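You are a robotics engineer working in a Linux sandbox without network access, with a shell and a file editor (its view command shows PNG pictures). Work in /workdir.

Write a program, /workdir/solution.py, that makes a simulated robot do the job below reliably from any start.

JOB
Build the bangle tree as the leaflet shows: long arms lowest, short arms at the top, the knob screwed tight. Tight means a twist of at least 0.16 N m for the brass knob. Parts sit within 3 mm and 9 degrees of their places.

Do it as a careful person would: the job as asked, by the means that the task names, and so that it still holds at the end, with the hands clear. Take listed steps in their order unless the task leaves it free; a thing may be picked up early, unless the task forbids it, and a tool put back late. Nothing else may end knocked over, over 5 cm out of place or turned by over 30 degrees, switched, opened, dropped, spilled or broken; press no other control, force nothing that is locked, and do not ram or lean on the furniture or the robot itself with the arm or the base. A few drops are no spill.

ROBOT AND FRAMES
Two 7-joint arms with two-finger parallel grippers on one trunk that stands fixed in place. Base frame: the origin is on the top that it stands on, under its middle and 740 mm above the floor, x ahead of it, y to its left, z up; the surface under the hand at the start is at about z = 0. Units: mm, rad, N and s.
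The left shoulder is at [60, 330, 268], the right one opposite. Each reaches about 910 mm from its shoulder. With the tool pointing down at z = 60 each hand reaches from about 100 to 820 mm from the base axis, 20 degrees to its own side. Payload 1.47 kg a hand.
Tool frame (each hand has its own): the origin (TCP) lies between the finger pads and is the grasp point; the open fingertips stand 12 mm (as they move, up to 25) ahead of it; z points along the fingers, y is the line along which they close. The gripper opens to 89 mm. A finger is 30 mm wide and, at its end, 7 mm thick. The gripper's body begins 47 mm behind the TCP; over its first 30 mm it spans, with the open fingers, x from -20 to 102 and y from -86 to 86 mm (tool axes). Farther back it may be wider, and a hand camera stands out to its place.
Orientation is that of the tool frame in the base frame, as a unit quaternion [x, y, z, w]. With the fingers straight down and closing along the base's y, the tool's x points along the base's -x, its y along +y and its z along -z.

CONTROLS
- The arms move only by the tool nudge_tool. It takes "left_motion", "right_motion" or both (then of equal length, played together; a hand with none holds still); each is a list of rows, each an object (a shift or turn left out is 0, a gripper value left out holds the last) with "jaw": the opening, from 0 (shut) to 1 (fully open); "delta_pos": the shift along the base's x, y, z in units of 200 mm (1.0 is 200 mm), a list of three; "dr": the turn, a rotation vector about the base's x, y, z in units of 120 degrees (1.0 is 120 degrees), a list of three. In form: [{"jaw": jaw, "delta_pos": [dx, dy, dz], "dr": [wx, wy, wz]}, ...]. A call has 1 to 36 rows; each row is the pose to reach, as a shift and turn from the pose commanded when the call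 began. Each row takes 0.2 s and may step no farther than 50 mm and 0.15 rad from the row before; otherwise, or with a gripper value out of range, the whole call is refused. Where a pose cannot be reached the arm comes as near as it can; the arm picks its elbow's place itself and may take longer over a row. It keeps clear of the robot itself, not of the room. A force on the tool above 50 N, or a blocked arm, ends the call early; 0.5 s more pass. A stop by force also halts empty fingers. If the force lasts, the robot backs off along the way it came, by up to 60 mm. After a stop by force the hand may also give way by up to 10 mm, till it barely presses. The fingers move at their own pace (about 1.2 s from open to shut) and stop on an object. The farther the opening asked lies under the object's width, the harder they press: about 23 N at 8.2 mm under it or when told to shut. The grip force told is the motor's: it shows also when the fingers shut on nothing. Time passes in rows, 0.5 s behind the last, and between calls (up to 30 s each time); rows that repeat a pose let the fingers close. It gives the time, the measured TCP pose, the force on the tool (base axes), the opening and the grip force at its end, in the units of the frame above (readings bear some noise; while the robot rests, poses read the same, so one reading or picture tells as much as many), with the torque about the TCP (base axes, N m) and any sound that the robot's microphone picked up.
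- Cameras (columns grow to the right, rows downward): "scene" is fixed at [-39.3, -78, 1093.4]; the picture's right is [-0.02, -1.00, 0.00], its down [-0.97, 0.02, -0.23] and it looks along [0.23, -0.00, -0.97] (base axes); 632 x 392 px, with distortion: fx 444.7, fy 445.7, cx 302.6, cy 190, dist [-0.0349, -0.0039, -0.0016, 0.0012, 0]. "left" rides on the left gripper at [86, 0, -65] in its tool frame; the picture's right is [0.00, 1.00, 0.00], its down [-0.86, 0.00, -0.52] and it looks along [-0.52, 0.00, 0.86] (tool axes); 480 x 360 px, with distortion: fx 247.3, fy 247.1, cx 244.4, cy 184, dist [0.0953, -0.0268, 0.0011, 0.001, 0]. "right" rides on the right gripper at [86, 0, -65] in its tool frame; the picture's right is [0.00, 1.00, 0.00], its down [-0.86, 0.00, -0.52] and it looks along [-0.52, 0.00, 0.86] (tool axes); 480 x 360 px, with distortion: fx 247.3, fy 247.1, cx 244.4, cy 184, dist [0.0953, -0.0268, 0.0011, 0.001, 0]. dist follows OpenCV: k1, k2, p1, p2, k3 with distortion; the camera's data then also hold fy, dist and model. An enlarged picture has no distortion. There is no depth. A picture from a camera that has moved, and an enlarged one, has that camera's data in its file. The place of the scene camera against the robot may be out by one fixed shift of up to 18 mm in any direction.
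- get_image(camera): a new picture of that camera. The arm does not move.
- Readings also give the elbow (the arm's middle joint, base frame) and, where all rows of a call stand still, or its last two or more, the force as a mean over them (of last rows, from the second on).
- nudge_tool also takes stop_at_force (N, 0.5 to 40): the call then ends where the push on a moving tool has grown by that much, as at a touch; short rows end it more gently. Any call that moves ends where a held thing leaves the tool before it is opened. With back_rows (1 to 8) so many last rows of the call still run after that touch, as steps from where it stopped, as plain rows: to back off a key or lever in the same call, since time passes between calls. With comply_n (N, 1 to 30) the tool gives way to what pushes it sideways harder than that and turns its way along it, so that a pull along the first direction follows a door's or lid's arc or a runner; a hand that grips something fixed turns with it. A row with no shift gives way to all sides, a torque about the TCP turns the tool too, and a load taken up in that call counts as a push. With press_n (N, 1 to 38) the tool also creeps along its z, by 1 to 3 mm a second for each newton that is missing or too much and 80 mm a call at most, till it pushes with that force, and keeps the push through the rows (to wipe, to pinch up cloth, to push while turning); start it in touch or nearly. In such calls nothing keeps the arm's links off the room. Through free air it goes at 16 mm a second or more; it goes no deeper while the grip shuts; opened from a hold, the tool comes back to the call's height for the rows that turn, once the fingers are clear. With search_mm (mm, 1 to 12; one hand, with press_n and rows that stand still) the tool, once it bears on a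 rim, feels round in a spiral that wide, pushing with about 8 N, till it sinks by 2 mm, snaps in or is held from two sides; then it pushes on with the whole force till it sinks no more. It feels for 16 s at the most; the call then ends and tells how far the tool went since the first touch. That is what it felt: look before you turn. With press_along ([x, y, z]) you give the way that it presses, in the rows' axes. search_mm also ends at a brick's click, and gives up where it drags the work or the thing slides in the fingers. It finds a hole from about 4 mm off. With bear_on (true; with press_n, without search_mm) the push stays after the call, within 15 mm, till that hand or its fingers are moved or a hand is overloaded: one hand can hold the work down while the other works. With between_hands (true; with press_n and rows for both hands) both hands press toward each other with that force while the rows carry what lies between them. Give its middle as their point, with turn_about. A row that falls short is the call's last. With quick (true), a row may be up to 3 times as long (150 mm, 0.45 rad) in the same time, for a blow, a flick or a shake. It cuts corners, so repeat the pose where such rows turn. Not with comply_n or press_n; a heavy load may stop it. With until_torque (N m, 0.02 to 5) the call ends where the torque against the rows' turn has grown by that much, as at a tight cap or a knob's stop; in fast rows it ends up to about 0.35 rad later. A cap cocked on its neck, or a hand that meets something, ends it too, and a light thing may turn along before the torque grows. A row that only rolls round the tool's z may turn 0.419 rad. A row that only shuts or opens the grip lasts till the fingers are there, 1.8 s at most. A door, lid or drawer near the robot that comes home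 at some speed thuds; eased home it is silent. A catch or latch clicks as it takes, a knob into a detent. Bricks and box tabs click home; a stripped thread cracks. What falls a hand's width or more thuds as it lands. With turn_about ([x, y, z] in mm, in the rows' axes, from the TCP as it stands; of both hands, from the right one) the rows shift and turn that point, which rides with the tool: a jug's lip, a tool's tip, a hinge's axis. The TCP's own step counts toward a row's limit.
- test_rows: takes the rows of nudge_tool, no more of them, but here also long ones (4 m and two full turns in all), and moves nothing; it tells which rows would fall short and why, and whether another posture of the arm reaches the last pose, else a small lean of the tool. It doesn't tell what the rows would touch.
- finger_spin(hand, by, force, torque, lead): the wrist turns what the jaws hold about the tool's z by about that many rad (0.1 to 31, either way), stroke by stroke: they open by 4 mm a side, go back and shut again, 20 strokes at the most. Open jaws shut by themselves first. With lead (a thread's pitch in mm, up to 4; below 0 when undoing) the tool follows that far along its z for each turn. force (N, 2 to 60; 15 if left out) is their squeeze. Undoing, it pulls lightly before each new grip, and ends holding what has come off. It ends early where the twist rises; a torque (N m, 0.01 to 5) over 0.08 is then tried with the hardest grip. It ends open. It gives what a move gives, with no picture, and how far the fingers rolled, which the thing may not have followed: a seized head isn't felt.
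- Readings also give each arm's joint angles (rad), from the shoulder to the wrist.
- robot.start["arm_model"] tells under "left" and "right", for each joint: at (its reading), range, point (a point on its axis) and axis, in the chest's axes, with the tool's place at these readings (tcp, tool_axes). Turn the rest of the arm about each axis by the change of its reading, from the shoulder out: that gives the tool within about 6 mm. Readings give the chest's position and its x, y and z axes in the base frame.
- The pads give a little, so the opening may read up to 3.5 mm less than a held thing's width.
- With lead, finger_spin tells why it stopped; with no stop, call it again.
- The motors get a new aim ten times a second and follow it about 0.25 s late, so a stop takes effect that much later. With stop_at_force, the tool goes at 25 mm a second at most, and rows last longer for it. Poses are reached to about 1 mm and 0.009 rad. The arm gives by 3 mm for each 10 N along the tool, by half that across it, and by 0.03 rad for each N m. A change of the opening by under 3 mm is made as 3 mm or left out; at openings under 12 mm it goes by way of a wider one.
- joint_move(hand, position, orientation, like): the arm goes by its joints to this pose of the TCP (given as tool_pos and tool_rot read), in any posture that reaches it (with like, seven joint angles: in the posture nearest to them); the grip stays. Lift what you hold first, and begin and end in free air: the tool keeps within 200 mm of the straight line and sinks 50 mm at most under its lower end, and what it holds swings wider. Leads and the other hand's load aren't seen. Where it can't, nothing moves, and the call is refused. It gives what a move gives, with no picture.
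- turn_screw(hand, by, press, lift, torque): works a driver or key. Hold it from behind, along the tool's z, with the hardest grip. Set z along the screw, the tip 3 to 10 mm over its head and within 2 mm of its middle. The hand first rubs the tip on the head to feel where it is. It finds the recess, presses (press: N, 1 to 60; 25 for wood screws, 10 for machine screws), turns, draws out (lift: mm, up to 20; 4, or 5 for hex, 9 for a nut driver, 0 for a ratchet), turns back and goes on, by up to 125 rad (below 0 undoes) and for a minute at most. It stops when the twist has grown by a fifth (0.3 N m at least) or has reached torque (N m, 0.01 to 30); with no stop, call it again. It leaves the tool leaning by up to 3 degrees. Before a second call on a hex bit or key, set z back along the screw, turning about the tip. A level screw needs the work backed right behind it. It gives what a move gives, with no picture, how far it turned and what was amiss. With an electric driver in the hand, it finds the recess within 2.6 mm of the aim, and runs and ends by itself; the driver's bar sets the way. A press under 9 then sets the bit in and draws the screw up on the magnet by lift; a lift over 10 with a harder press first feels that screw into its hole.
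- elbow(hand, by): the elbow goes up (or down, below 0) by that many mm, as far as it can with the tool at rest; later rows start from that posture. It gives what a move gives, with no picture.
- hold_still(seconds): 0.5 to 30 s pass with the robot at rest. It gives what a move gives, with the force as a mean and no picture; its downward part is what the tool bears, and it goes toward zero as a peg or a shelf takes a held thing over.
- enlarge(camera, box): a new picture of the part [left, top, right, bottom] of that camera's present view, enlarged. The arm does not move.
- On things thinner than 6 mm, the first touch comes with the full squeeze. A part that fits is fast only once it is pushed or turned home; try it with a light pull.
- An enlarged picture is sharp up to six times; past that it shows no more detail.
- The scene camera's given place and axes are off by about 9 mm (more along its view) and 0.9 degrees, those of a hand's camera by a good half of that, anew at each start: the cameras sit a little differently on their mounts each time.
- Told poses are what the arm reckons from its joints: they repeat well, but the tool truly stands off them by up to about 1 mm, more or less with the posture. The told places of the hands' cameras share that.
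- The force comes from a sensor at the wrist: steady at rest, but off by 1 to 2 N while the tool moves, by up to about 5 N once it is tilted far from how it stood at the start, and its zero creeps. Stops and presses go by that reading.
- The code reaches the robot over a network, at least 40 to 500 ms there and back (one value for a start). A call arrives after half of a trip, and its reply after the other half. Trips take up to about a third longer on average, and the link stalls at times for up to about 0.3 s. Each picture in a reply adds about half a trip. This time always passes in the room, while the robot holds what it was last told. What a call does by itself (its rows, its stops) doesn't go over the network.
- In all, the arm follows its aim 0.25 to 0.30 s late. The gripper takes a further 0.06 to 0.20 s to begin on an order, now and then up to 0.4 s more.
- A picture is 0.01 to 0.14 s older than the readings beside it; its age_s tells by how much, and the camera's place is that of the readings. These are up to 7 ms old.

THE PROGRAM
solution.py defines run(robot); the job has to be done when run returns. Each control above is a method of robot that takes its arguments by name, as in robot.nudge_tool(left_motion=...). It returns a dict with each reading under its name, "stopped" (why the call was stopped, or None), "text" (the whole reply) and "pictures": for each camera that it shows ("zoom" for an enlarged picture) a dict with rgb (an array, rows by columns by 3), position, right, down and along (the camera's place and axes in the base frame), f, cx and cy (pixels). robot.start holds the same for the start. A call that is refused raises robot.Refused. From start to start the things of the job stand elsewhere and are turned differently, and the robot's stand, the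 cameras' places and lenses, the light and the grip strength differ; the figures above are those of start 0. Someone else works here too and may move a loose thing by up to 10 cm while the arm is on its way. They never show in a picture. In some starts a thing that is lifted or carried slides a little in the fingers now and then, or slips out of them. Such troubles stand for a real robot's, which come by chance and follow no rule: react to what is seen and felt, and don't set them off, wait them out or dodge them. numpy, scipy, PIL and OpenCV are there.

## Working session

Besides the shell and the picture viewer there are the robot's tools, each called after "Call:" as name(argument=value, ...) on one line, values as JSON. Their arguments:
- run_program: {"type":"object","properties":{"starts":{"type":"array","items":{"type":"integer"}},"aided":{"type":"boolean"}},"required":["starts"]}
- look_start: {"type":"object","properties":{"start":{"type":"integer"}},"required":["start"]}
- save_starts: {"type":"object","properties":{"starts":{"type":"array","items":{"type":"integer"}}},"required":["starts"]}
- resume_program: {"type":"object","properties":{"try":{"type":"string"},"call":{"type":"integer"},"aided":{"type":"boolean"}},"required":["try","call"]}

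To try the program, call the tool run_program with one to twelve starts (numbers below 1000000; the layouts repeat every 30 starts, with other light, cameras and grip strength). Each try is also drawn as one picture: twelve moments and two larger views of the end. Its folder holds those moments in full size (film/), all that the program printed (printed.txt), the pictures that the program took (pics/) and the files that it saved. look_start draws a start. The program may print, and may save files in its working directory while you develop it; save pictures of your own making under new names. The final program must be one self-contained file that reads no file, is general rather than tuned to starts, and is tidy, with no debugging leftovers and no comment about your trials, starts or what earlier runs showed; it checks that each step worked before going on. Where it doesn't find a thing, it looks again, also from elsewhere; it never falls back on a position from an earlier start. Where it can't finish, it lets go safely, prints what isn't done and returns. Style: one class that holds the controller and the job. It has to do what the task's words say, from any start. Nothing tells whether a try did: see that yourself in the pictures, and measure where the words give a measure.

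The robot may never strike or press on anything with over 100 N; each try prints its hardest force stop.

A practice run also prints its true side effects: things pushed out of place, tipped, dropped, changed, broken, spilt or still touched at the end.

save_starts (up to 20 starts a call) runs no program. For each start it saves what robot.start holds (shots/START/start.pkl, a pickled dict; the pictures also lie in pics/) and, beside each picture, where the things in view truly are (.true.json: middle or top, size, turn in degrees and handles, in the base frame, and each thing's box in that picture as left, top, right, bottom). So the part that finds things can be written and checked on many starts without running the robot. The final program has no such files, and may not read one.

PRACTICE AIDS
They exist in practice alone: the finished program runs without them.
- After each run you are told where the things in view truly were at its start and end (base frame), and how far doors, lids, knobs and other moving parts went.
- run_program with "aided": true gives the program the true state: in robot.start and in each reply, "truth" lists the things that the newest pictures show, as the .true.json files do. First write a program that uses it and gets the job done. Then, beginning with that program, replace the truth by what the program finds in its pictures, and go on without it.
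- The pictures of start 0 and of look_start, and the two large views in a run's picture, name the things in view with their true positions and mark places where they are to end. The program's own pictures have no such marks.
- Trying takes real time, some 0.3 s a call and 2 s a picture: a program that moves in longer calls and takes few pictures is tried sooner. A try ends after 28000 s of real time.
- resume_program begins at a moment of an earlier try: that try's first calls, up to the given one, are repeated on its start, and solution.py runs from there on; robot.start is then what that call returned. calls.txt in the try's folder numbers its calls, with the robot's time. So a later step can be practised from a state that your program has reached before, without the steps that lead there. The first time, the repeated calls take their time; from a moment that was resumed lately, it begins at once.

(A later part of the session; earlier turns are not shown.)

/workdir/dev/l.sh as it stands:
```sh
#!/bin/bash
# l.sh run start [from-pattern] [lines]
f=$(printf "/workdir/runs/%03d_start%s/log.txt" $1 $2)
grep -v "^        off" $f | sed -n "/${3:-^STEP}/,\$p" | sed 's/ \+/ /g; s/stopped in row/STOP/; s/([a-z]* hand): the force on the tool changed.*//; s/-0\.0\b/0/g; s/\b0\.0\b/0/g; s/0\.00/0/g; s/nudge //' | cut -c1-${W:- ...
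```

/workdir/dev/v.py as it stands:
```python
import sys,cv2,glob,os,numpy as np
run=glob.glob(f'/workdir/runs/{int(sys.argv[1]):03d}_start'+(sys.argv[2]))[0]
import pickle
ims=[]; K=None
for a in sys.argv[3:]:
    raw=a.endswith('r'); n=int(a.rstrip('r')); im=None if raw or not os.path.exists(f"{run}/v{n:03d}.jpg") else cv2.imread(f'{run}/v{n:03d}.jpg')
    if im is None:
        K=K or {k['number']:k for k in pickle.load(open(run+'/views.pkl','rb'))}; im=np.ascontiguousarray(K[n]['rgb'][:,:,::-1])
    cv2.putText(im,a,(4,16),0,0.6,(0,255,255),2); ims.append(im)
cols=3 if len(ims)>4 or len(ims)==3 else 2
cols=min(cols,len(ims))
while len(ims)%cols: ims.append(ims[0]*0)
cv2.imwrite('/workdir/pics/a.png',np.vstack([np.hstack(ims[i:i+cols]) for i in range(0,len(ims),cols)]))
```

```bash
cd /workdir && W=185 dev/l.sh 28 0 "^STEP drop medium" 16; echo; W=185 dev/l.sh 28 18 "^STEP drop medium" 14; echo; W=185 dev/l.sh 28 0 "^STEP drop knob" 16;  echo; W=185 dev/l.sh 28 0 "^STEP drop spool 15" 40; echo;  W=200 dev/l.sh 28 18 "^STEP drop spool 32" 22
```

```text
STEP drop medium arm -30 55 30 90
 plan medium arm left fit cost 2.6 take [117.3 -6.0 31.7|178.9 -30.0 180.0] give [555.8 324.4 31.7|-46.1 -30.0 180.0]
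 t234.7 l 1 [509.7 221.2 104.6|-100.3 8.2 -179.7] F [-0.2 0.1 0.2] M 0.01 o 22.5 j3 0.3 j7 -1.3 e 548 
 t239.1 l 17 [116.3 -6.4 87.1|178.8 -29.8 -180.0] F [-0.3 0. 0.3] M -0.04 o 22.5 j3 0.8 j7 -2.4 e 561 
 fit [25] ['medium arm'] share 0.84 n 126 (-2.64 -0.10 1.10|0.01 0 0.40) [114.6 -4.9 0.6|-0.7 0 0]
 fit [25] ['medium arm'] share 0.83 n 125 (-2.69 -0.11 0.41|0.01 -0 0.41) [114.6 -4.9 1.9|-0.7 0 0]
 t242.5 l 3 [120.3 -5.4 66.1|179.6 -29.9 179.7] F [-0.5 0.1 0.3] M -0.08 o 22.5 j3 0.8 j7 -2.4 e 557 
 t244.9 l 7 [120.2 -4.9 31.6|179.3 -30.1 -179.8] F [-0.2 0. 0.4] M -0.06 o 22.5 j3 0.8 j7 -2.4 e 546 
 fit [25, 26] ['medium arm'] share 0.51 n 162 (-0.24 -0 1.39|0.01 0.02 0.01) [114.4 -4.9 2.0|-0.7 0 0]
 t247.9 l 1 [120.5 -4.7 32.2|179.2 -30.0 -179.7] F [-0.3 0. 0.3] M -0.05 o 0 j3 0.8 j7 -2.4 e 546 
 t249.2 l 1 [120.5 -4.7 32.2|179.2 -30.0 -179.7] F [-0.3 0.1 0.3] M -0.07 o 16.8 j3 0.8 j7 -2.4 e 546 
PRINT Setback: the fingers missed the medium arm
 t252.4 l 11 [120.0 -4.7 270.4|179.1 -30.0 -179.7] F [-0.3 0.3 0.1] M -0.04 o 16.8 j3 0.7 j7 -2.4 e 555 
 t253.9 l 1 [120.1 -4.7 270.2|179.2 -30.0 -179.7] F [-0.3 0.2 0.2] M -0.05 o 14.0 j3 0.7 j7 -2.4 e 555 
 t258.3 l 15 [310.2 -33.5 240.0|-100.1 -30.9 179.8] F [-0.1 -0.1 0.5] M -0.05 o 14.0 j3 0.7 j7 -1.6 e 553 
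 fit [27] ['foot'] share 0.98 n 177 (0.26 -0.61 -0.14|-0.07 -0.11 -0.65) [302.6 -72.7 -0.1|-32.9 -0.1 -0.1]

STEP drop medium arm 12 12 0 200
 plan medium arm right fit cost 1.4 take [312.5 108.9 29.9|-61.3 12.0 180.0] give [349.7 -114.7 29.9|28.7 12.0 180.0]
 t193.0 r 1 [442.9 -108.2 104.8|100.2 7.9 179.9] F [ 0.2 0.4 -0.2] M -0.07 o 22.1 j3 0.9 j7 -0.9 e 549 
 t199.4 r 26 [310.3 107.1 85.0|-61.3 12.0 179.9] F [ 0. -0.1 0. ] M 0 o 22.1 j3 0.5 j7 2.0 e 533 
 fit [21] ['medium arm'] share 0.96 n 202 (-0.79 -0.16 1.28|-0.01 0.01 -0.06) [310.3 119.5 0.8|118.6 0 0]
 fit [21] ['medium arm'] share 0.95 n 200 (0.18 -0.20 -0.43|-0.01 -0 -0.06) [310.3 119.4 1.1|118.6 0 0]
 t203.3 r 3 [314.9 108.8 64.1|-61.2 12.3 180.0] F [-0.2 0.1 -0.2] M 0.02 o 22.1 j3 0.6 j7 2.0 e 525 
 t205.9 r 7 [315.6 109.7 30.5|-61.2 12.1 179.9] F [ 0.2 -0.1 -0.1] M -0.04 o 22.1 j3 0.5 j7 2.1 e 511 
 fit [21, 22] ['medium arm'] share 0.52 n 216 (0.03 -0 -0.18|-0.01 0.11 0) [310.3 119.5 0.6|118.6 0.1 0]
 t209.2 r 1 [315.0 109.5 29.2|-61.2 12.0 180.0] F [ 0. 0. -0.3] M -0.01 o 0 j3 0.5 j7 2.1 e 511 
 t210.7 r 1 [315.0 109.5 29.1|-61.2 12.0 180.0] F [ 0.1 -0.3 -0.3] M -0.05 o 16.8 j3 0.5 j7 2.1 e 511 
PRINT Setback: the fingers missed the medium arm
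 t214.1 r 11 [314.9 109.7 269.7|-61.4 11.7 -179.9] F [-0.1 0. -0.2] M 0.01 o 16.8 j3 0.6 j7 2.0 e 560 
 t215.8 r 1 [315.0 109.7 269.6|-61.4 11.7 -179.9] F [0.2 0.1 0. ] M 0.01 o 13.9 j3 0.6 j7 2.0 e 560 

STEP drop knob 0 -60 0 60
 plan knob right fit cost 0 take [416.8 -439.2 30.0|-15.0 0 180.0] give [380.0 80.0 30.0|75.0 0 180.0]
 t418.2 r 1 [568.9 -451.8 104.3|-60.0 8.1 179.9] F [0.1 0. 0.5] M -0 o 43.5 j3 -2.1 j7 1.1 e 486 
 t421.5 r 11 [417.1 -439.8 85.4|-15.1 0 179.9] F [0.2 0.4 0.1] M -0.01 o 43.5 j3 -1.4 j7 0.4 e 543 
 fit [42] ['knob'] share 0.79 n 181 (0.38 -0.08 1.26|0.02 -0.01 0) [416.2 -438.8 0.8|0 0 0]
 fit [42] ['knob'] share 0.79 n 181 (-0.60 -0.09 -0.69|0.02 -0.01 0) [416.2 -438.8 0.8|0 0 0]
 t424.7 r 3 [417.0 -438.8 65.1|-15.0 0 179.9] F [ 0.2 -0.2 0.3] M -0.03 o 43.5 j3 -1.6 j7 0.4 e 545 
 t427.3 r 8 [416.2 -438.1 29.6|-15.0 0.1 -179.9] F [ 0.4 -0.1 0.2] M -0.05 o 43.5 j3 -1.9 j7 0.5 e 536 
 t428.9 r 1 [416.1 -438.2 29.7|-15.0 0 179.9] F [0.6 0.1 0.5] M -0.08 o 29.5 j3 -1.9 j7 0.5 e 536 
 t430.8 r 4 [416.1 -439.0 90.1|-15.0 0 179.9] F [ 0.2 0. -0.9] M -0.02 o 29.5 j3 -1.4 j7 0.4 e 546 
 t436.4 r 23 [383.9 80.3 127.6|76.7 -61.3 178.2] F [ 0. 0.5 -1.5] M 0 o 29.5 j3 -2.2 j7 -0.5 e 477 the right wrist leant on something, up to 42 N|stops so far: 1|STOP 23 (right hand): t
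PRINT Setback: the right hand didn't get there: STOP 23 (right hand): the arm was blocked (hand on something outside); the commanded pose is now the measured one
 t439.3 r 9 [383.3 80.4 270.5|76.5 -61.4 178.3] F [ 0.1 0.3 -1.4] M 0 o 29.5 j3 -1.5 j7 0 e 521 the right wrist leant on something, up to 13 N|stops so far: 1
 t444.6 r 19 [414.8 -438.3 239.9|-15.0 0.1 -179.8] F [ 0.1 0.1 -0.9] M -0.01 o 29.5 j3 -1.0 j7 0.4 e 518 stops so far: 1
 t452.8 r 36 [415.7 -438.4 64.0|-15.0 0.1 -179.8] F [ 0.4 0.1 -0.8] M -0.05 o 29.5 j3 -1.6 j7 0.5 e 536 stops so far: 1
 t454.4 r 3 [415.6 -438.7 49.1|-14.9 0 179.6] F [ 0.2 -0.1 -0.9] M -0.02 o 29.5 j3 -1.7 j7 0.5 e 535 stops so far: 1

STEP drop spool 15 15 0 150
 plan spool right fit cost 0.5 take [561.0 -427.8 27.3|30.0 15.0 180.0] give [482.8 -484.8 27.3|-60.0 15.0 180.0]
 t614.4 r 1 [391.3 -432.1 105.4|-60.1 8.0 -179.9] F [ 0.5 -0.1 -0.3] M -0.06 o 61.5 j3 -1.1 j7 0.9 e 555 stops so far: 1
 t618.8 r 17 [562.2 -428.1 82.4|30.2 14.8 179.8] F [ 0.5 -0.5 -0.2] M -0.03 o 61.5 j3 -0.8 j7 -0.9 e 485 stops so far: 1
 fit [59] ['spool'] share 0.90 n 278 (0.96 0.74 1.37|0 0.06 -0) [555.7 -431.3 0.9|0 0.1 0]
 fit [59] ['spool'] share 0.90 n 278 (-0.53 -0.26 -0.62|0 0.06 0) [555.7 -431.3 0.9|0 0.1 0]
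 t622.2 r 3 [560.5 -428.8 61.9|30.1 14.8 179.9] F [ 0.3 -0.5 0.1] M 0.02 o 61.5 j3 -0.8 j7 -0.9 e 478 stops so far: 1
 t624.6 r 7 [561.1 -428.8 27.3|30.1 14.8 179.9] F [0.5 0. 0.1] M -0.04 o 61.5 j3 -0.7 j7 -0.9 e 463 stops so far: 1
 t626.7 r 1 [560.8 -428.2 27.6|30.1 15.1 -179.8] F [ 0.4 -0.5 0.1] M 0 o 44.5 j3 -0.7 j7 -0.9 e 463 stops so far: 1
 t628.6 r 4 [561.0 -427.9 88.0|30.1 15.1 -179.8] F [ 0.2 -0.4 -0.2] M 0.02 o 44.5 j3 -0.8 j7 -0.9 e 486 stops so far: 1
 t633.0 r 17 [480.0 -478.8 179.9|-60.1 15.1 179.8] F [ 0.2 -0.6 -0.5] M -0.10 o 44.5 j3 -1.2 j7 0.3 e 535 stops so far: 1
 t634.5 r 1 [480.1 -478.7 179.9|-60.1 15.1 179.8] F [ 0.4 -0.7 -0.3] M -0.12 o 70.0 j3 -1.2 j7 0.3 e 535 heard: thud, thud|stops so far: 1
 t640.1 r 9 [479.8 -478.7 269.9|-59.9 15.0 179.9] F [ 0.4 -0.1 -0.5] M -0.06 o 70.0 j3 -1.4 j7 0.4 e 548 stops so far: 1
 t641.8 r 1 [479.8 -478.8 269.8|-59.9 15.0 179.9] F [ 0.2 -0.1 -0.6] M -0.05 o 13.5 j3 -1.4 j7 0.4 e 548 stops so far: 1
 t645.5 r 11 [473.6 -439.5 239.4|-80.1 -31.2 -179.9] F [ 0.2 -0.3 0.3] M -0.06 o 13.5 j3 -1.9 j7 0.9 e 455 stops so far: 1
 t653.0 r 15 [441.1 -478.5 239.4|-0.1 -31.0 180.0] F [ 0.7 -0.1 0.1] M -0.09 o 13.5 j3 -2.7 j7 -1.0 e 541 stops so far: 1
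 t658.6 r 12 [449.9 -453.0 359.4|-40.2 -30.8 -179.8] F [ 0.4 0.1 -0.3] M -0 o 13.5 j3 -2.4 j7 -0.1 e 480 stops so far: 1
 t664.6 r 14 [430.7 -391.1 103.8|-40.0 8.0 179.9] F [0.6 0. 0. ] M -0.07 o 13.5 j3 -1.7 j7 0.2 e 553 stops so far: 1
 identify 63 spool [410.3 -375.4 0|139.8 0 0] -> None
 t671.6 r 19 [59.9 -669.8 359.9|-59.9 -9.9 -179.9] F [ 0.4 -0.2 -0.2] M -0.05 o 13.5 j3 -2.8 j7 -0.9 e 531 stops so far: 1
 t677.6 r 15 [158.1 -696.5 379.8|-135.2 -24.7 -179.9] F [ 0.3 -0.1 -0.1] M 0.01 o 13.5 j3 -2.3 j7 0.5 e 444 stops so far: 1
 t684.2 r 19 [367.3 -585.3 380.6|-30.2 -25.2 179.8] F [ 0.3 -0.4 -0.3] M -0.04 o 13.5 j3 -2.5 j7 -0.8 e 498 stops so far: 1
 t689.8 r 13 [304.5 -510.5 105.0|-19.9 8.0 -179.9] F [ 0.5 -0.3 0. ] M -0.06 o 13.5 j3 -2.0 j7 -0.8 e 514 stops so far: 1
 identify 67 spool [279.7 -502.7 0|143.1 0 0] -> None
 t695.8 r 16 [460.2 -329.6 379.9|0.1 -25.2 179.9] F [ 0.7 0. -0.3] M -0.06 o 13.5 j3 -2.4 j7 -0.7 e 457 stops so far: 1
PRINT drop spool 15 15 0 150 -> [('spool', 385)] 
STEP drop pale hub 15 15 0 150
 plan pale hub right fit cost 0.5 take [306.1 -226.7 26.3|18.9 15.0 180.0] give [525.0 -398.3 26.3|18.9 15.0 180.0]
 t701.2 r 1 [460.4 -330.0 380.3|0 -25.2 179.9] F [ 0.7 0. -0.4] M -0.06 o 72.0 j3 -2.4 j7 -0.7 e 457 stops so far: 1
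 t705.3 r 15 [306.1 -226.7 80.8|18.9 15.0 -179.9] F [ 0.5 -0.2 0. ] M -0.05 o 72.0 j3 -1.8 j7 -0.7 e 414 stops so far: 1
 fit [69] ['pale hub'] share 0.91 n 491 (0.45 -1.01 1.49|-0.01 0 0.08) [299.7 -228.7 1.0|79.0 0 0]
 fit [69] ['pale hub'] share 0.90 n 489 (-0.33 0.36 -0.51|-0.01 0 0.08) [299.7 -228.7 1.0|79.0 0 0]
 t708.9 r 3 [305.5 -227.3 61.1|18.8 14.9 -179.9] F [ 0.8 -0.4 0.1] M -0.08 o 72.0 j3 -1.7 j7 -0.8 e 413 stops so far: 1
 t711.2 r 7 [305.1 -226.8 26.6|19.2 15.1 -180.0] F [ 0.6 -0.4 -0.1] M -0.05 o 72.0 j3 -1.6 j7 -0.8 e 406 stops so far: 1
 t713.3 r 1 [305.1 -226.7 26.5|19.2 15.1 179.9] F [ 0.6 -0.3 0.2] M -0.06 o 57.5 j3 -1.6 j7 -0.8 e 406 stops so far: 1
 t715.1 r 4 [305.0 -227.0 86.6|19.2 15.1 179.9] F [ 0.4 -0.3 -0.3] M -0.03 o 57.5 j3 -1.8 j7 -0.8 e 414 stops so far: 1
 t718.5 r 12 [520.4 -399.8 179.8|19.2 15.1 179.9] F [ 0.6 -0.2 -0.5] M -0.07 o 57.5 j3 -1.5 j7 -1.0 e 451 stops so far: 1
 t720.1 r 1 [520.2 -399.8 179.8|18.7 15.1 179.9] F [ 0.6 0. -0.2] M -0.08 o 82.8 j3 -1.5 j7 -1.0 e 451 heard: thud|stops so far: 1
 t725.7 r 9 [520.1 -399.7 270.3|18.7 14.9 179.9] F [ 0.6 -0.3 -0.2] M -0.05 o 82.8 j3 -1.6 j7 -1.0 e 476 stops so far: 1
 t727.6 r 1 [520.2 -399.5 270.1|18.7 15.1 179.9] F [ 0.6 -0.3 -0.2] M -0.07 o 14.0 j3 -1.6 j7 -1.0 e 475 stops so far: 1

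STEP drop spool 32 -50 0 15
 not in reach r 8 [408.8 -600.0 28.5|0 24.0 180.0] right hand would fall short: row 7 (row 7: joint 5, 6 at its end (1 is at the shoulder); short by 27.0 mm and 0.209 rad; another posture of the arm r
 not in reach r 13 [460.6 -143.7 400.0|-20.2 8.0 179.7] right hand would fall short: row 4, 5, 6, 7, 8, 9, 10, 11, 12, 13 (row 4: joint 6, 7 at its end (1 is at the shoulder); short by 38.0 mm and 0.0
 not in reach r 14 [454.4 -199.6 400.0|-14.1 5.6 -179.9] right hand would fall short: row 6, 7, 8, 9, 10, 11, 12, 13, 14 (row 6: joint 6, 7 at its end (1 is at the shoulder); short by 13.0 mm and 0 ra
 not in reach r 14 [446.2 -274.1 400.0|-6.0 2.4 -179.8] right hand would fall short: row 10, 11, 12, 13, 14 (row 10: joint 6, 7 at its end (1 is at the shoulder); short by 11.0 mm and 0 rad; another p
 not in reach r 15 [440.0 -330.0 400.0|0 0 180.0] right hand would fall short: row 13 (row 13: joint 6, 7 at its end (1 is at the shoulder); short by 8.0 mm and 0.017 rad; another posture of the arm r
PRINT Setback: the right hand can't rise
 not in reach r 11 [460.6 -143.7 270.0|-20.2 8.0 179.7] right hand would fall short: row 5, 6, 7, 8, 9, 10, 11 (row 5: joint 6, 7 at its end (1 is at the shoulder); short by 10.0 mm and 0 rad; another
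 t545.7 r 10 [453.7 -201.0 269.6|-14.2 5.4 -179.9] F [0. 0.4 0. ] M 0.01 o 27.1 j3 -1.5 j7 3.0 e 466 
 t547.2 r 1 [453.7 -200.8 269.4|-14.2 5.4 -179.9] F [ 0.1 0.1 -0.1] M -0.01 o 13.9 j3 -1.5 j7 3.0 e 466 
 t552.5 r 18 [358.1 -322.4 239.1|79.8 -30.9 -179.9] F [-0.1 0. -0.2] M 0.02 o 13.9 j3 -2.4 j7 1.0 e 562 
 fit [46] ['foot'] share 0.98 n 174 (0.66 -0.12 -1.10|-0.20 0.06 -0.18) [366.0 -281.5 -1.1|22.0 0.1 -0.2]
 t556.7 r 3 [358.6 -321.2 259.9|80.4 -31.2 179.9] F [ 0. 0. -0.2] M 0.02 o 13.9 j3 -2.4 j7 1.0 e 563 
 fit [47, 48] ['foot'] share 0.94 n 204 (-0.03 -0.43 -0.11|-0.15 0.02 0.29) [366.4 -281.9 -0.1|22.3 0 -0.2]
 t564.1 r 9 [453.9 -184.1 239.5|80.1 -30.8 179.8] F [ 0. -0.2 0.2] M 0 o 13.9 j3 -2.3 j7 1.7 e 540 
STEP drop knob 0 -60 0 60
PRINT no plan knob
STEP drop dark hub 40 -62 0 60
 not in reach r 7 [399.5 -610.9 28.1|-92.6 32.0 -180.0] right hand would fall short: row 6, 7 (row 6: joint 6, 7 at its end (1 is at the shoulder); short by 118.0 mm and 0.541 rad; another posture of 
 t575.9 r 11 [453.8 -184.5 399.5|80.0 -30.8 179.8] F [-0.1 -0.1 -0.2] M 0.05 o 13.9 j3 -2.2 j7 1.9 e 543 
 t582.7 r joint 0 [30.5 -659.9 400.1|-95.1 0 -179.8] F [ 0. 0.2 -0.1] M 0.01 o 13.9 j3 0 j7 0 e 553 
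 plan dark hub right fit cost 2.7 take [200.3 -344.7 28.1|-2.6 32.0 180.0] give [399.5 -610.9 28.1|-92.6 32.0 180.0]
```

```bash
cd /workdir && grep -h "identify\|  lie" runs/028_start*/log.txt | sed 's/ \+/ /g; s/np.float64//; s/0\.0\b/0/g' | cut -c1-150 | awk '/lie/{sub(/ \[.*/,""); printf "%s;", $0; next} {sub(/\[[^]]*\] ->/,"->"); sub(/, .\[.*\]./,""); print}' | cut -c1-220; W=150 dev/l.sh 28 5 "^STEP drop knob" 200 | grep "identify\|fit \[" | head -12
```

```text
 lie long arm 0.94; lie long arm (on its left side) 0.77; lie long arm (on its right side) 0.77; lie long arm (upside down) 0.80; identify 20 long arm -> ('long arm', '0.90')
 lie short arm 0.96; lie short arm (on its left side) 0.86; identify 24 short arm -> ('short arm', '0.87')
 lie medium arm 0.99; lie medium arm (on its left side) 0.88; lie medium arm (on its right side) 0.76; lie medium arm (upside down) 0.83; identify 31 medium arm -> ('medium arm', '0.94')
 lie long arm 0.80; lie long arm (on its left side) 0.71; lie long arm (upside down) 0.68; identify 35 long arm -> ('long arm', '0.76')
 lie spool (on its side) 0.90; identify 38 spool -> ('spool (on its side)', '0.79')
 lie spool 0.96; identify 41 spool -> ('spool', '0.89')
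 identify 49 dark hub -> None
 identify 50 dark hub -> None
 identify 51 dark hub -> None
 identify 53 dark hub -> None
 lie dark hub (upside down) 0.70; identify 55 dark hub -> ('dark hub (upside down)', '0.54')
 lie dark hub 0.48; identify 58 dark hub -> ('dark hub', '0.41')
 identify 63 spool -> None
 identify 67 spool -> None
 lie pale hub 0.33; identify 71 pale hub -> ('pale hub', '0.30')
 lie long arm 0.85; lie long arm (on its right side) 0.32; lie long arm (upside down) 0.67; identify 20 long arm -> ('long arm', '0.78')
 lie medium arm 0.72; lie medium arm (on its left side) 0.64; lie medium arm (on its right side) 0.53; lie medium arm (upside down) 0.54; identify 27 medium arm -> ('medium arm', '0.66')
 lie short arm (on its left side) 0.76; identify 31 short arm -> ('short arm (on its left side)', '0.53')
 lie short arm (on its left side) 0.94; lie short arm (on its right side) 0.75; identify 34 short arm -> ('short arm (on its left side)', '0.78')
 lie short arm 0.81; identify 37 short arm -> ('short arm', '0.71')
 lie long arm (on its left side) 0.70; lie long arm (on its right side) 0.89; identify 42 long arm -> ('long arm (on its right side)', '0.62')
 lie long arm 0.93; lie long arm (on its left side) 0.82; lie long arm (on its right side) 0.73; lie long arm (upside down) 0.75; identify 45 long arm -> ('long arm', '0.86')
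 identify 52 dark hub -> None
 lie dark hub (upside down) 0.56; identify 54 dark hub -> ('dark hub (upside down)', '0.39')
 lie dark hub 0.55; identify 58 dark hub -> ('dark hub', '0.51')
 lie spool 0.80; identify 61 spool -> ('spool', '0.77')
 lie pale hub 0.31; identify 64 pale hub -> ('pale hub', '0.29')
 lie long arm 0.92; lie long arm (on its left side) 0.82; lie long arm (on its right side) 0.71; lie long arm (upside down) 0.72; identify 20 long arm -> ('long arm', '0.84')
 lie short arm (on its left side) 0.69; lie short arm (on its right side) 0.83; identify 24 short arm -> ('short arm (on its right side)', '0.77')
 lie short arm 0.76; lie short arm (upside down) 0.58; identify 27 short arm -> ('short arm', '0.68')
 lie long arm 0.93; lie long arm (upside down) 0.76; identify 31 long arm -> ('long arm', '0.88')
 lie spool (on its side) 0.47; identify 34 spool -> ('spool (on its side)', '0.34')
 lie spool 0.81; identify 37 spool -> ('spool', '0.76')
 lie pale hub 0.33; identify 41 pale hub -> ('pale hub', '0.16')
 lie spool 0.79; identify 44 spool -> ('spool', '0.72')
 lie pale hub 0.30; identify 48 pale hub -> ('pale hub', '0.26')
 lie medium arm 0.90; lie medium arm (on its left side) 0.77; lie medium arm (upside down) 0.79; identify 21 medium arm -> ('medium arm', '0.84')
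 lie short arm 0.83; lie short arm (upside down) 0.82; identify 27 short arm -> ('short arm', '0.77')
 lie long arm (on its left side) 0.86; lie long arm (on its right side) 0.75; identify 31 long arm -> ('long arm (on its left side)', '0.59')
 lie long arm (on its left side) 0.92; lie long arm (on its right side) 0.79; identify 34 long arm -> ('long arm (on its left side)', '0.71')
 lie long arm 0.84; lie long arm (upside down) 0.66; identify 37 long arm -> ('long arm', '0.70')
 lie medium arm (on its left side) 0.81; lie medium arm (on its right side) 0.94; identify 41 medium arm -> ('medium arm (on its right side)', '0.74')
 lie medium arm 0.90; lie medium arm (on its left side) 0.71; lie medium arm (on its right side) 0.69; lie medium arm (upside down) 0.69; identify 44 medium arm -> ('medium arm', '0.82')
 identify 49 knob -> ('knob (askew)', '0.00')
 lie knob (on its side) 0.92; identify 51 knob -> ('knob (on its side)', '0.49')
 identify 57 knob -> ('knob (askew)', '0.00')
 identify 59 knob -> ('knob (askew)', '0.00')
 identify 61 knob -> ('knob (askew)', '0.00')
 lie dark hub 0.57; identify 64 dark hub -> ('dark hub', '0.49')
 lie spool 0.91; identify 67 spool -> ('spool', '0.85')
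 lie pale hub 0.29; identify 70 pale hub -> ('pale hub', '0.26')
 fit [47] ['knob'] share 0.87 n 196 (0.21 0.01 0.58|-0.02 -0 0) [408.1 -218.7 0.1|0 0 0]
 fit [47] ['knob'] share 0.87 n 197 (-0.77 -0.48 -1.38|-0.02 -0 0) [408.1 -218.7 0.1|0 0 0]
 identify 49 knob [285.4 50.8 0|0 0 0] -> ('knob (askew)', '[285.4 50.8 0|0 0 0]', '0')
 identify 51 knob [299.3 80.6 0|0 0 0] -> ('knob (on its side)', '[299.2 77.3 0|-126.6 0 0]', '0.49')
 fit [52] ['knob (on its side)'] share 0.29 n 55 (0.03 -0.03 0.12|-0 0 -0.14) [305.1 82.8 -0.4|-130.8 0 0]
 fit [52] ['knob (on its side)'] share 0.25 n 46 (-0.10 0.07 0.32|0 0 1.72) [305.3 83.3 1.8|-128.9 0 0]
 fit [53] ['foot'] share 0.99 n 177 (0.34 -0.40 0.74|-0.08 -0.05 -0.42) [274.8 -52.6 0.7|-1.2 -0.1 -0.1]
 fit [54, 55] ['foot'] share 0.97 n 212 (-0.04 -0.02 -0.02|-0.04 -0.01 0.36) [274.3 -52.2 0|-0.8 0 0]
 identify 57 knob [298.9 79.4 0|0 0 0] -> ('knob (askew)', '[298.9 79.4 0|0 0 0]', '0')
 identify 59 knob [300.8 79.7 0|0 0 0] -> ('knob (askew)', '[300.8 79.7 0|0 0 0]', '0')
 identify 61 knob [299.8 80.0 0|0 0 0] -> ('knob (askew)', '[299.8 80.0 0|0 0 0]', '0')
 fit [62] ['dark hub'] share 0.87 n 468 (1.51 -0.24 0.96|-0.01 0.03 -0.10) [430.2 -344.3 0.5|42.3 0 0]
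```

```bash
cd /workdir && python3 dev/v.py 28 5 49r 51 52 57r 59r 61r && cp pics/a.png pics/b.png; python3 dev/v.py 28 0 48r 49r 51r 53r 55 63r
```

```text
(no output)
```

View /workdir/pics/b.png

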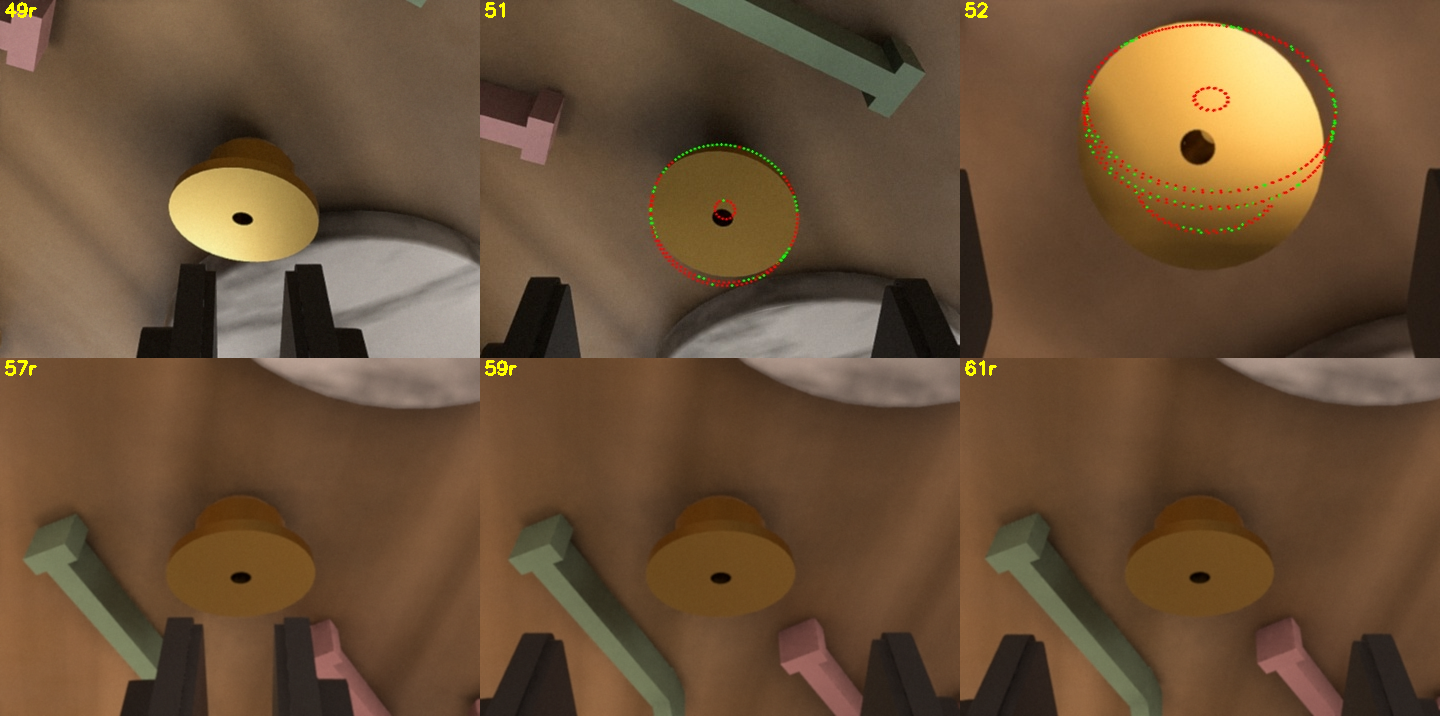

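View /workdir/pics/a.png

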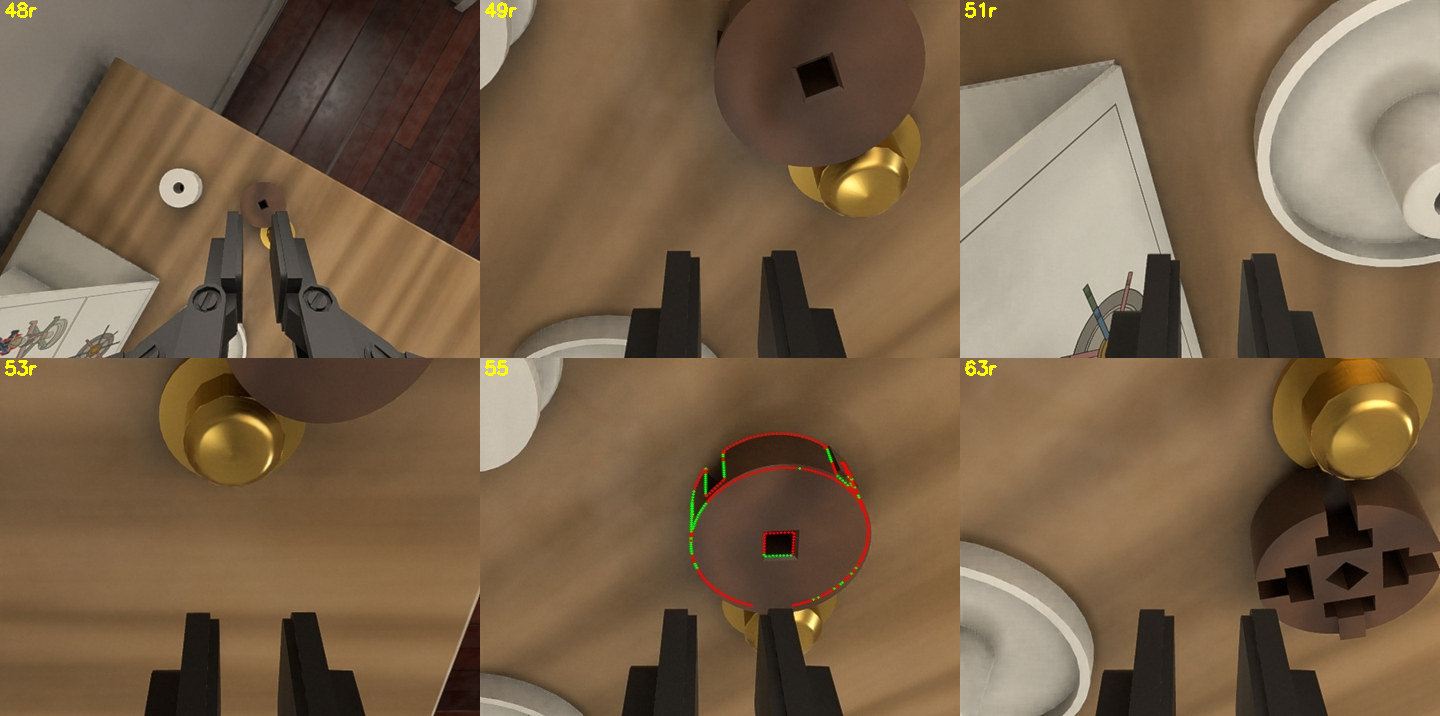

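```bash
cd /workdir; wc -l dev/src/*.py; cat dev/src/a_geometry.py dev/src/b_shapes.py
```

```text
   60 dev/src/a_geometry.py
  116 dev/src/b_shapes.py
  145 dev/src/c_fit.py
  265 dev/src/d_find.py
   82 dev/src/e_paths.py
  152 dev/src/f_room.py
  984 dev/src/g_job.py
 1804 total
"""Builds the bangle tree: dish, three hubs with four arms each, two spools and the knob.

Poses are 4 x 4 matrices in the base frame (mm). Parts are found by colour, then measured by
laying edge models of them over enlarged pictures from the hand cameras.
"""
from contextlib import suppress
from functools import lru_cache
from itertools import product
from types import SimpleNamespace as Record

import cv2
import numpy as np
from numpy.linalg import inv, norm
from scipy.optimize import least_squares
from scipy.spatial import ConvexHull
from scipy.spatial.transform import Rotation

UP = np.array([0.0, 0.0, 1.0])


# ------------------------------------------------------------------ poses

def pose(place=(0, 0, 0), yaw=0.0, pitch=0.0, roll=0.0):
    """A pose from a place and turns in degrees about z, then the new y, then the new x."""
    result = np.eye(4)
    result[:3, :3] = Rotation.from_euler("ZYX", [yaw, pitch, roll], degrees=True).as_matrix()
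    result[:3, 3] = place
    return result


def from_vector(vector):
    """A pose from a shift and a rotation vector."""
    result = np.eye(4)
    result[:3, :3] = cv2.Rodrigues(np.array(vector[3:], float))[0]
    result[:3, 3] = vector[:3]
    return result


def to_vector(frame):
    return np.r_[frame[:3, 3], Rotation.from_matrix(frame[:3, :3]).as_rotvec()]


def carry(frame, points):
    return np.asarray(points, float) @ frame[:3, :3].T + frame[:3, 3]


def shifted(frame, shift):
    result = frame.copy()
    result[:3, 3] += shift
    return result


def heading(vector):
    return np.degrees(np.arctan2(vector[1], vector[0]))


def wrap(angle, period=360.0):
    return (angle + period / 2) % period - period / 2


# ------------------------------------------------------------------ shapes

def box(xs, ys, zs):
    return np.array(list(product(xs, ys, zs)), float)


def ring(radius, z, count=24, start=0.0, end=360.0):
    angles = np.radians(np.linspace(start, end, count + 1))
    return np.c_[radius * np.cos(angles), radius * np.sin(angles), np.full(count + 1, float(z))]


def drum(radius, low, high):
    return np.r_[ring(radius, low), ring(radius, high)]


def square(half, z):
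    return np.array([[half, half, z], [-half, half, z], [-half, -half, z], [half, -half, z], [half, half, z]])


def faces(corners):
    """The planes (outward normal, offset) that bound the convex body with these corners."""
    return np.unique(ConvexHull(corners).equations.round(6), axis=0)


def solid(pieces):
    return {"pieces": pieces, "bodies": [faces(piece) for piece in pieces], "corners": np.vstack(pieces)}


def altered(record, **changes):
    return Record(**{**vars(record), **changes})


def shape(lines, bodies, tubes=(), spacing=1.25):
    """An edge model: polylines, convex bodies that hide them, and tubes (radius, low, high) for outlines."""
    points, tangents = [], []
    for line in lines:
        line = np.array(line, float)
        for a, b in zip(line[:-1], line[1:]):
            count = max(1, round(norm(b - a) / spacing))
            points += [a + (b - a) * (i + 0.5) / count for i in range(count)]
            tangents += [(b - a) / norm(b - a)] * count
    return Record(points=np.reshape(points, (-1, 3)), tangents=np.reshape(tangents, (-1, 3)), tubes=tubes,
                  spacing=spacing, rest=np.eye(4), **solid(bodies))


def lying(model, turn, middle):
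    """The model turned and at rest on the table, with the point of its axis at the height `middle` over the origin."""
    rest = turn @ pose(-middle * UP)
    rest[2, 3] -= carry(rest, model.corners)[:, 2].min()
    return altered(model, points=carry(rest, model.points), tangents=model.tangents @ rest[:3, :3].T, rest=rest,
                   middle=carry(rest, middle * UP), **solid([carry(rest, piece) for piece in model.pieces]))


def arm_shape(length, head=7.25, half=8.0, bar=4.0, top=17.9, foot=1.8, knee=15.35, hook_x=8.7, hook_z=27.9,
              tip_x=-0.1, tip_z=26.0, toe_x=2.8, toe_z=4.7):
    """An arm along x with its head at the low end and its hook up."""
    a, b, e = -length / 2, -length / 2 + head, length / 2
    lines = [[(a, -half, top), (a, half, top)], [(a, -half, foot), (a, half, foot)],
             [(e - knee, -bar, top), (e - knee, bar, top)], [(e - toe_x, -bar, toe_z), (e - toe_x, bar, toe_z)]]
    for side in (-1, 1):
        w, n = side * half, side * bar
        lines += [[(a, w, z), (b, w, z), (b, n, z), (e - knee, n, z)] for z in (foot, top)]
        lines += [[(x, w, foot), (x, w, top)] for x in (a, b)]
        lines += [[(e - knee, n, top), (e - hook_x, n, hook_z)], [(e - hook_x + 2, n, 28.5), (e - 2, n, 28.5)],
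                  [(e - tip_x, n, tip_z), (e - toe_x, n, toe_z), (e - knee, n, foot)]]
    profile = ((knee, foot), (knee, top), (hook_x, hook_z), (2, 28.5), (tip_x, tip_z), (toe_x, toe_z))
    hook = np.array([(e - x, y, z) for y in (-bar, bar) for x, z in profile])
    bodies = [box((a, b), (-half, half), (foot, top)), box((a, e - knee), (-bar, bar), (foot, top)), hook]
    return shape(lines, bodies)


def hub_shape(hole_turn, rim=29.0, top=22.0, hole=4.8, inner=11.1, outer=18.9, half=8.3, neck=4.3, floor=4.0):
    """A hub with T-slots along x and y and a square hole."""
    lip, gap = np.sqrt(rim ** 2 - neck ** 2), np.degrees(np.arcsin(neck / rim))
    side = [(lip, neck, top), (outer, neck, top), (outer, half, top), (inner, half, top)]
    slot = side + [(x, -y, z) for x, y, z in side[::-1]]
    slot += [(lip, -neck, floor), (lip, neck, floor), (lip, neck, top)]
    lines = [carry(pose(yaw=hole_turn), square(hole, z)) for z in (0, top)] + [ring(rim, 0, 96)]
    for turn in range(0, 360, 90):
        lines += [carry(pose(yaw=turn), slot), ring(rim, top, 30, turn + gap, turn + 90 - gap)]
    return shape(lines, [drum(rim - 0.35, 0, top)], [(rim, 0, top)])


def spool_shape(rim=24.0, top=32.0, flange=4.5, waist=13.1, hole=7.0):
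    lines = [ring(rim, z, 96) for z in (0, flange, top - flange, top)] + [ring(hole, z, 48) for z in (0, top)]
    tubes = [(rim, 0, flange), (rim, top - flange, top), (waist, flange, top - flange)]
    return shape(lines, [drum(*tube) for tube in tubes], tubes)


def dish_shape(rim=56.0, inside=51.8, edge=13.0, boss=15.8, top=40.0, hole=7.0, low=0.2, brim=39.5):
    lines = [ring(rim, low, 128), ring(rim, edge, 128), ring(inside, edge, 128), ring(boss, brim, 64), ring(hole, top, 48)]
    tubes = [(rim, low, edge), (boss, edge, brim)]
    return shape(lines, [drum(*tube) for tube in tubes], tubes, spacing=2.0)


def knob_shape(rim=23.0, flange=3.9, body=14.55, shoulder=19.8, crown=11.0, top=27.0, hole=3.2):
    lines = [ring(rim, 0, 96), ring(rim, flange, 96), ring(body, flange, 64), ring(body, shoulder, 64), ring(hole, 0, 16)]
    tubes = [(rim, 0, flange), (body, flange, shoulder)]
    return shape(lines, [drum(*tubes[0]), np.r_[drum(*tubes[1]), ring(crown, top)]], tubes)


def post_shape(low=16.0, half=4.45, shoulder=181.9, stud=3.0, stud_low=186.0, stud_high=194.5, tip=2.07, top=196.0):
    """The square post with its threaded stud, from the height `low` up."""
    lines = [[corner, corner + UP * (shoulder - low)] for corner in square(half, low)[:4]]
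    lines += [square(half, shoulder), ring(tip, top, 12)]
    bodies = [np.r_[square(half, low), square(half, shoulder), square(stud, stud_low - 1)], drum(stud, shoulder, stud_high)]
    return shape(lines, bodies, [(stud, stud_low, stud_high)])


def foot_shape(rim=74.68, top=15.7, low=3.1):
    post = post_shape()
    disc = shape([ring(rim, top, 160), ring(rim, low, 160)], [drum(rim, low, top)], spacing=3.0)
    return altered(post, points=np.r_[disc.points, post.points], tangents=np.r_[disc.tangents, post.tangents],
                   **solid(disc.pieces + post.pieces))
```

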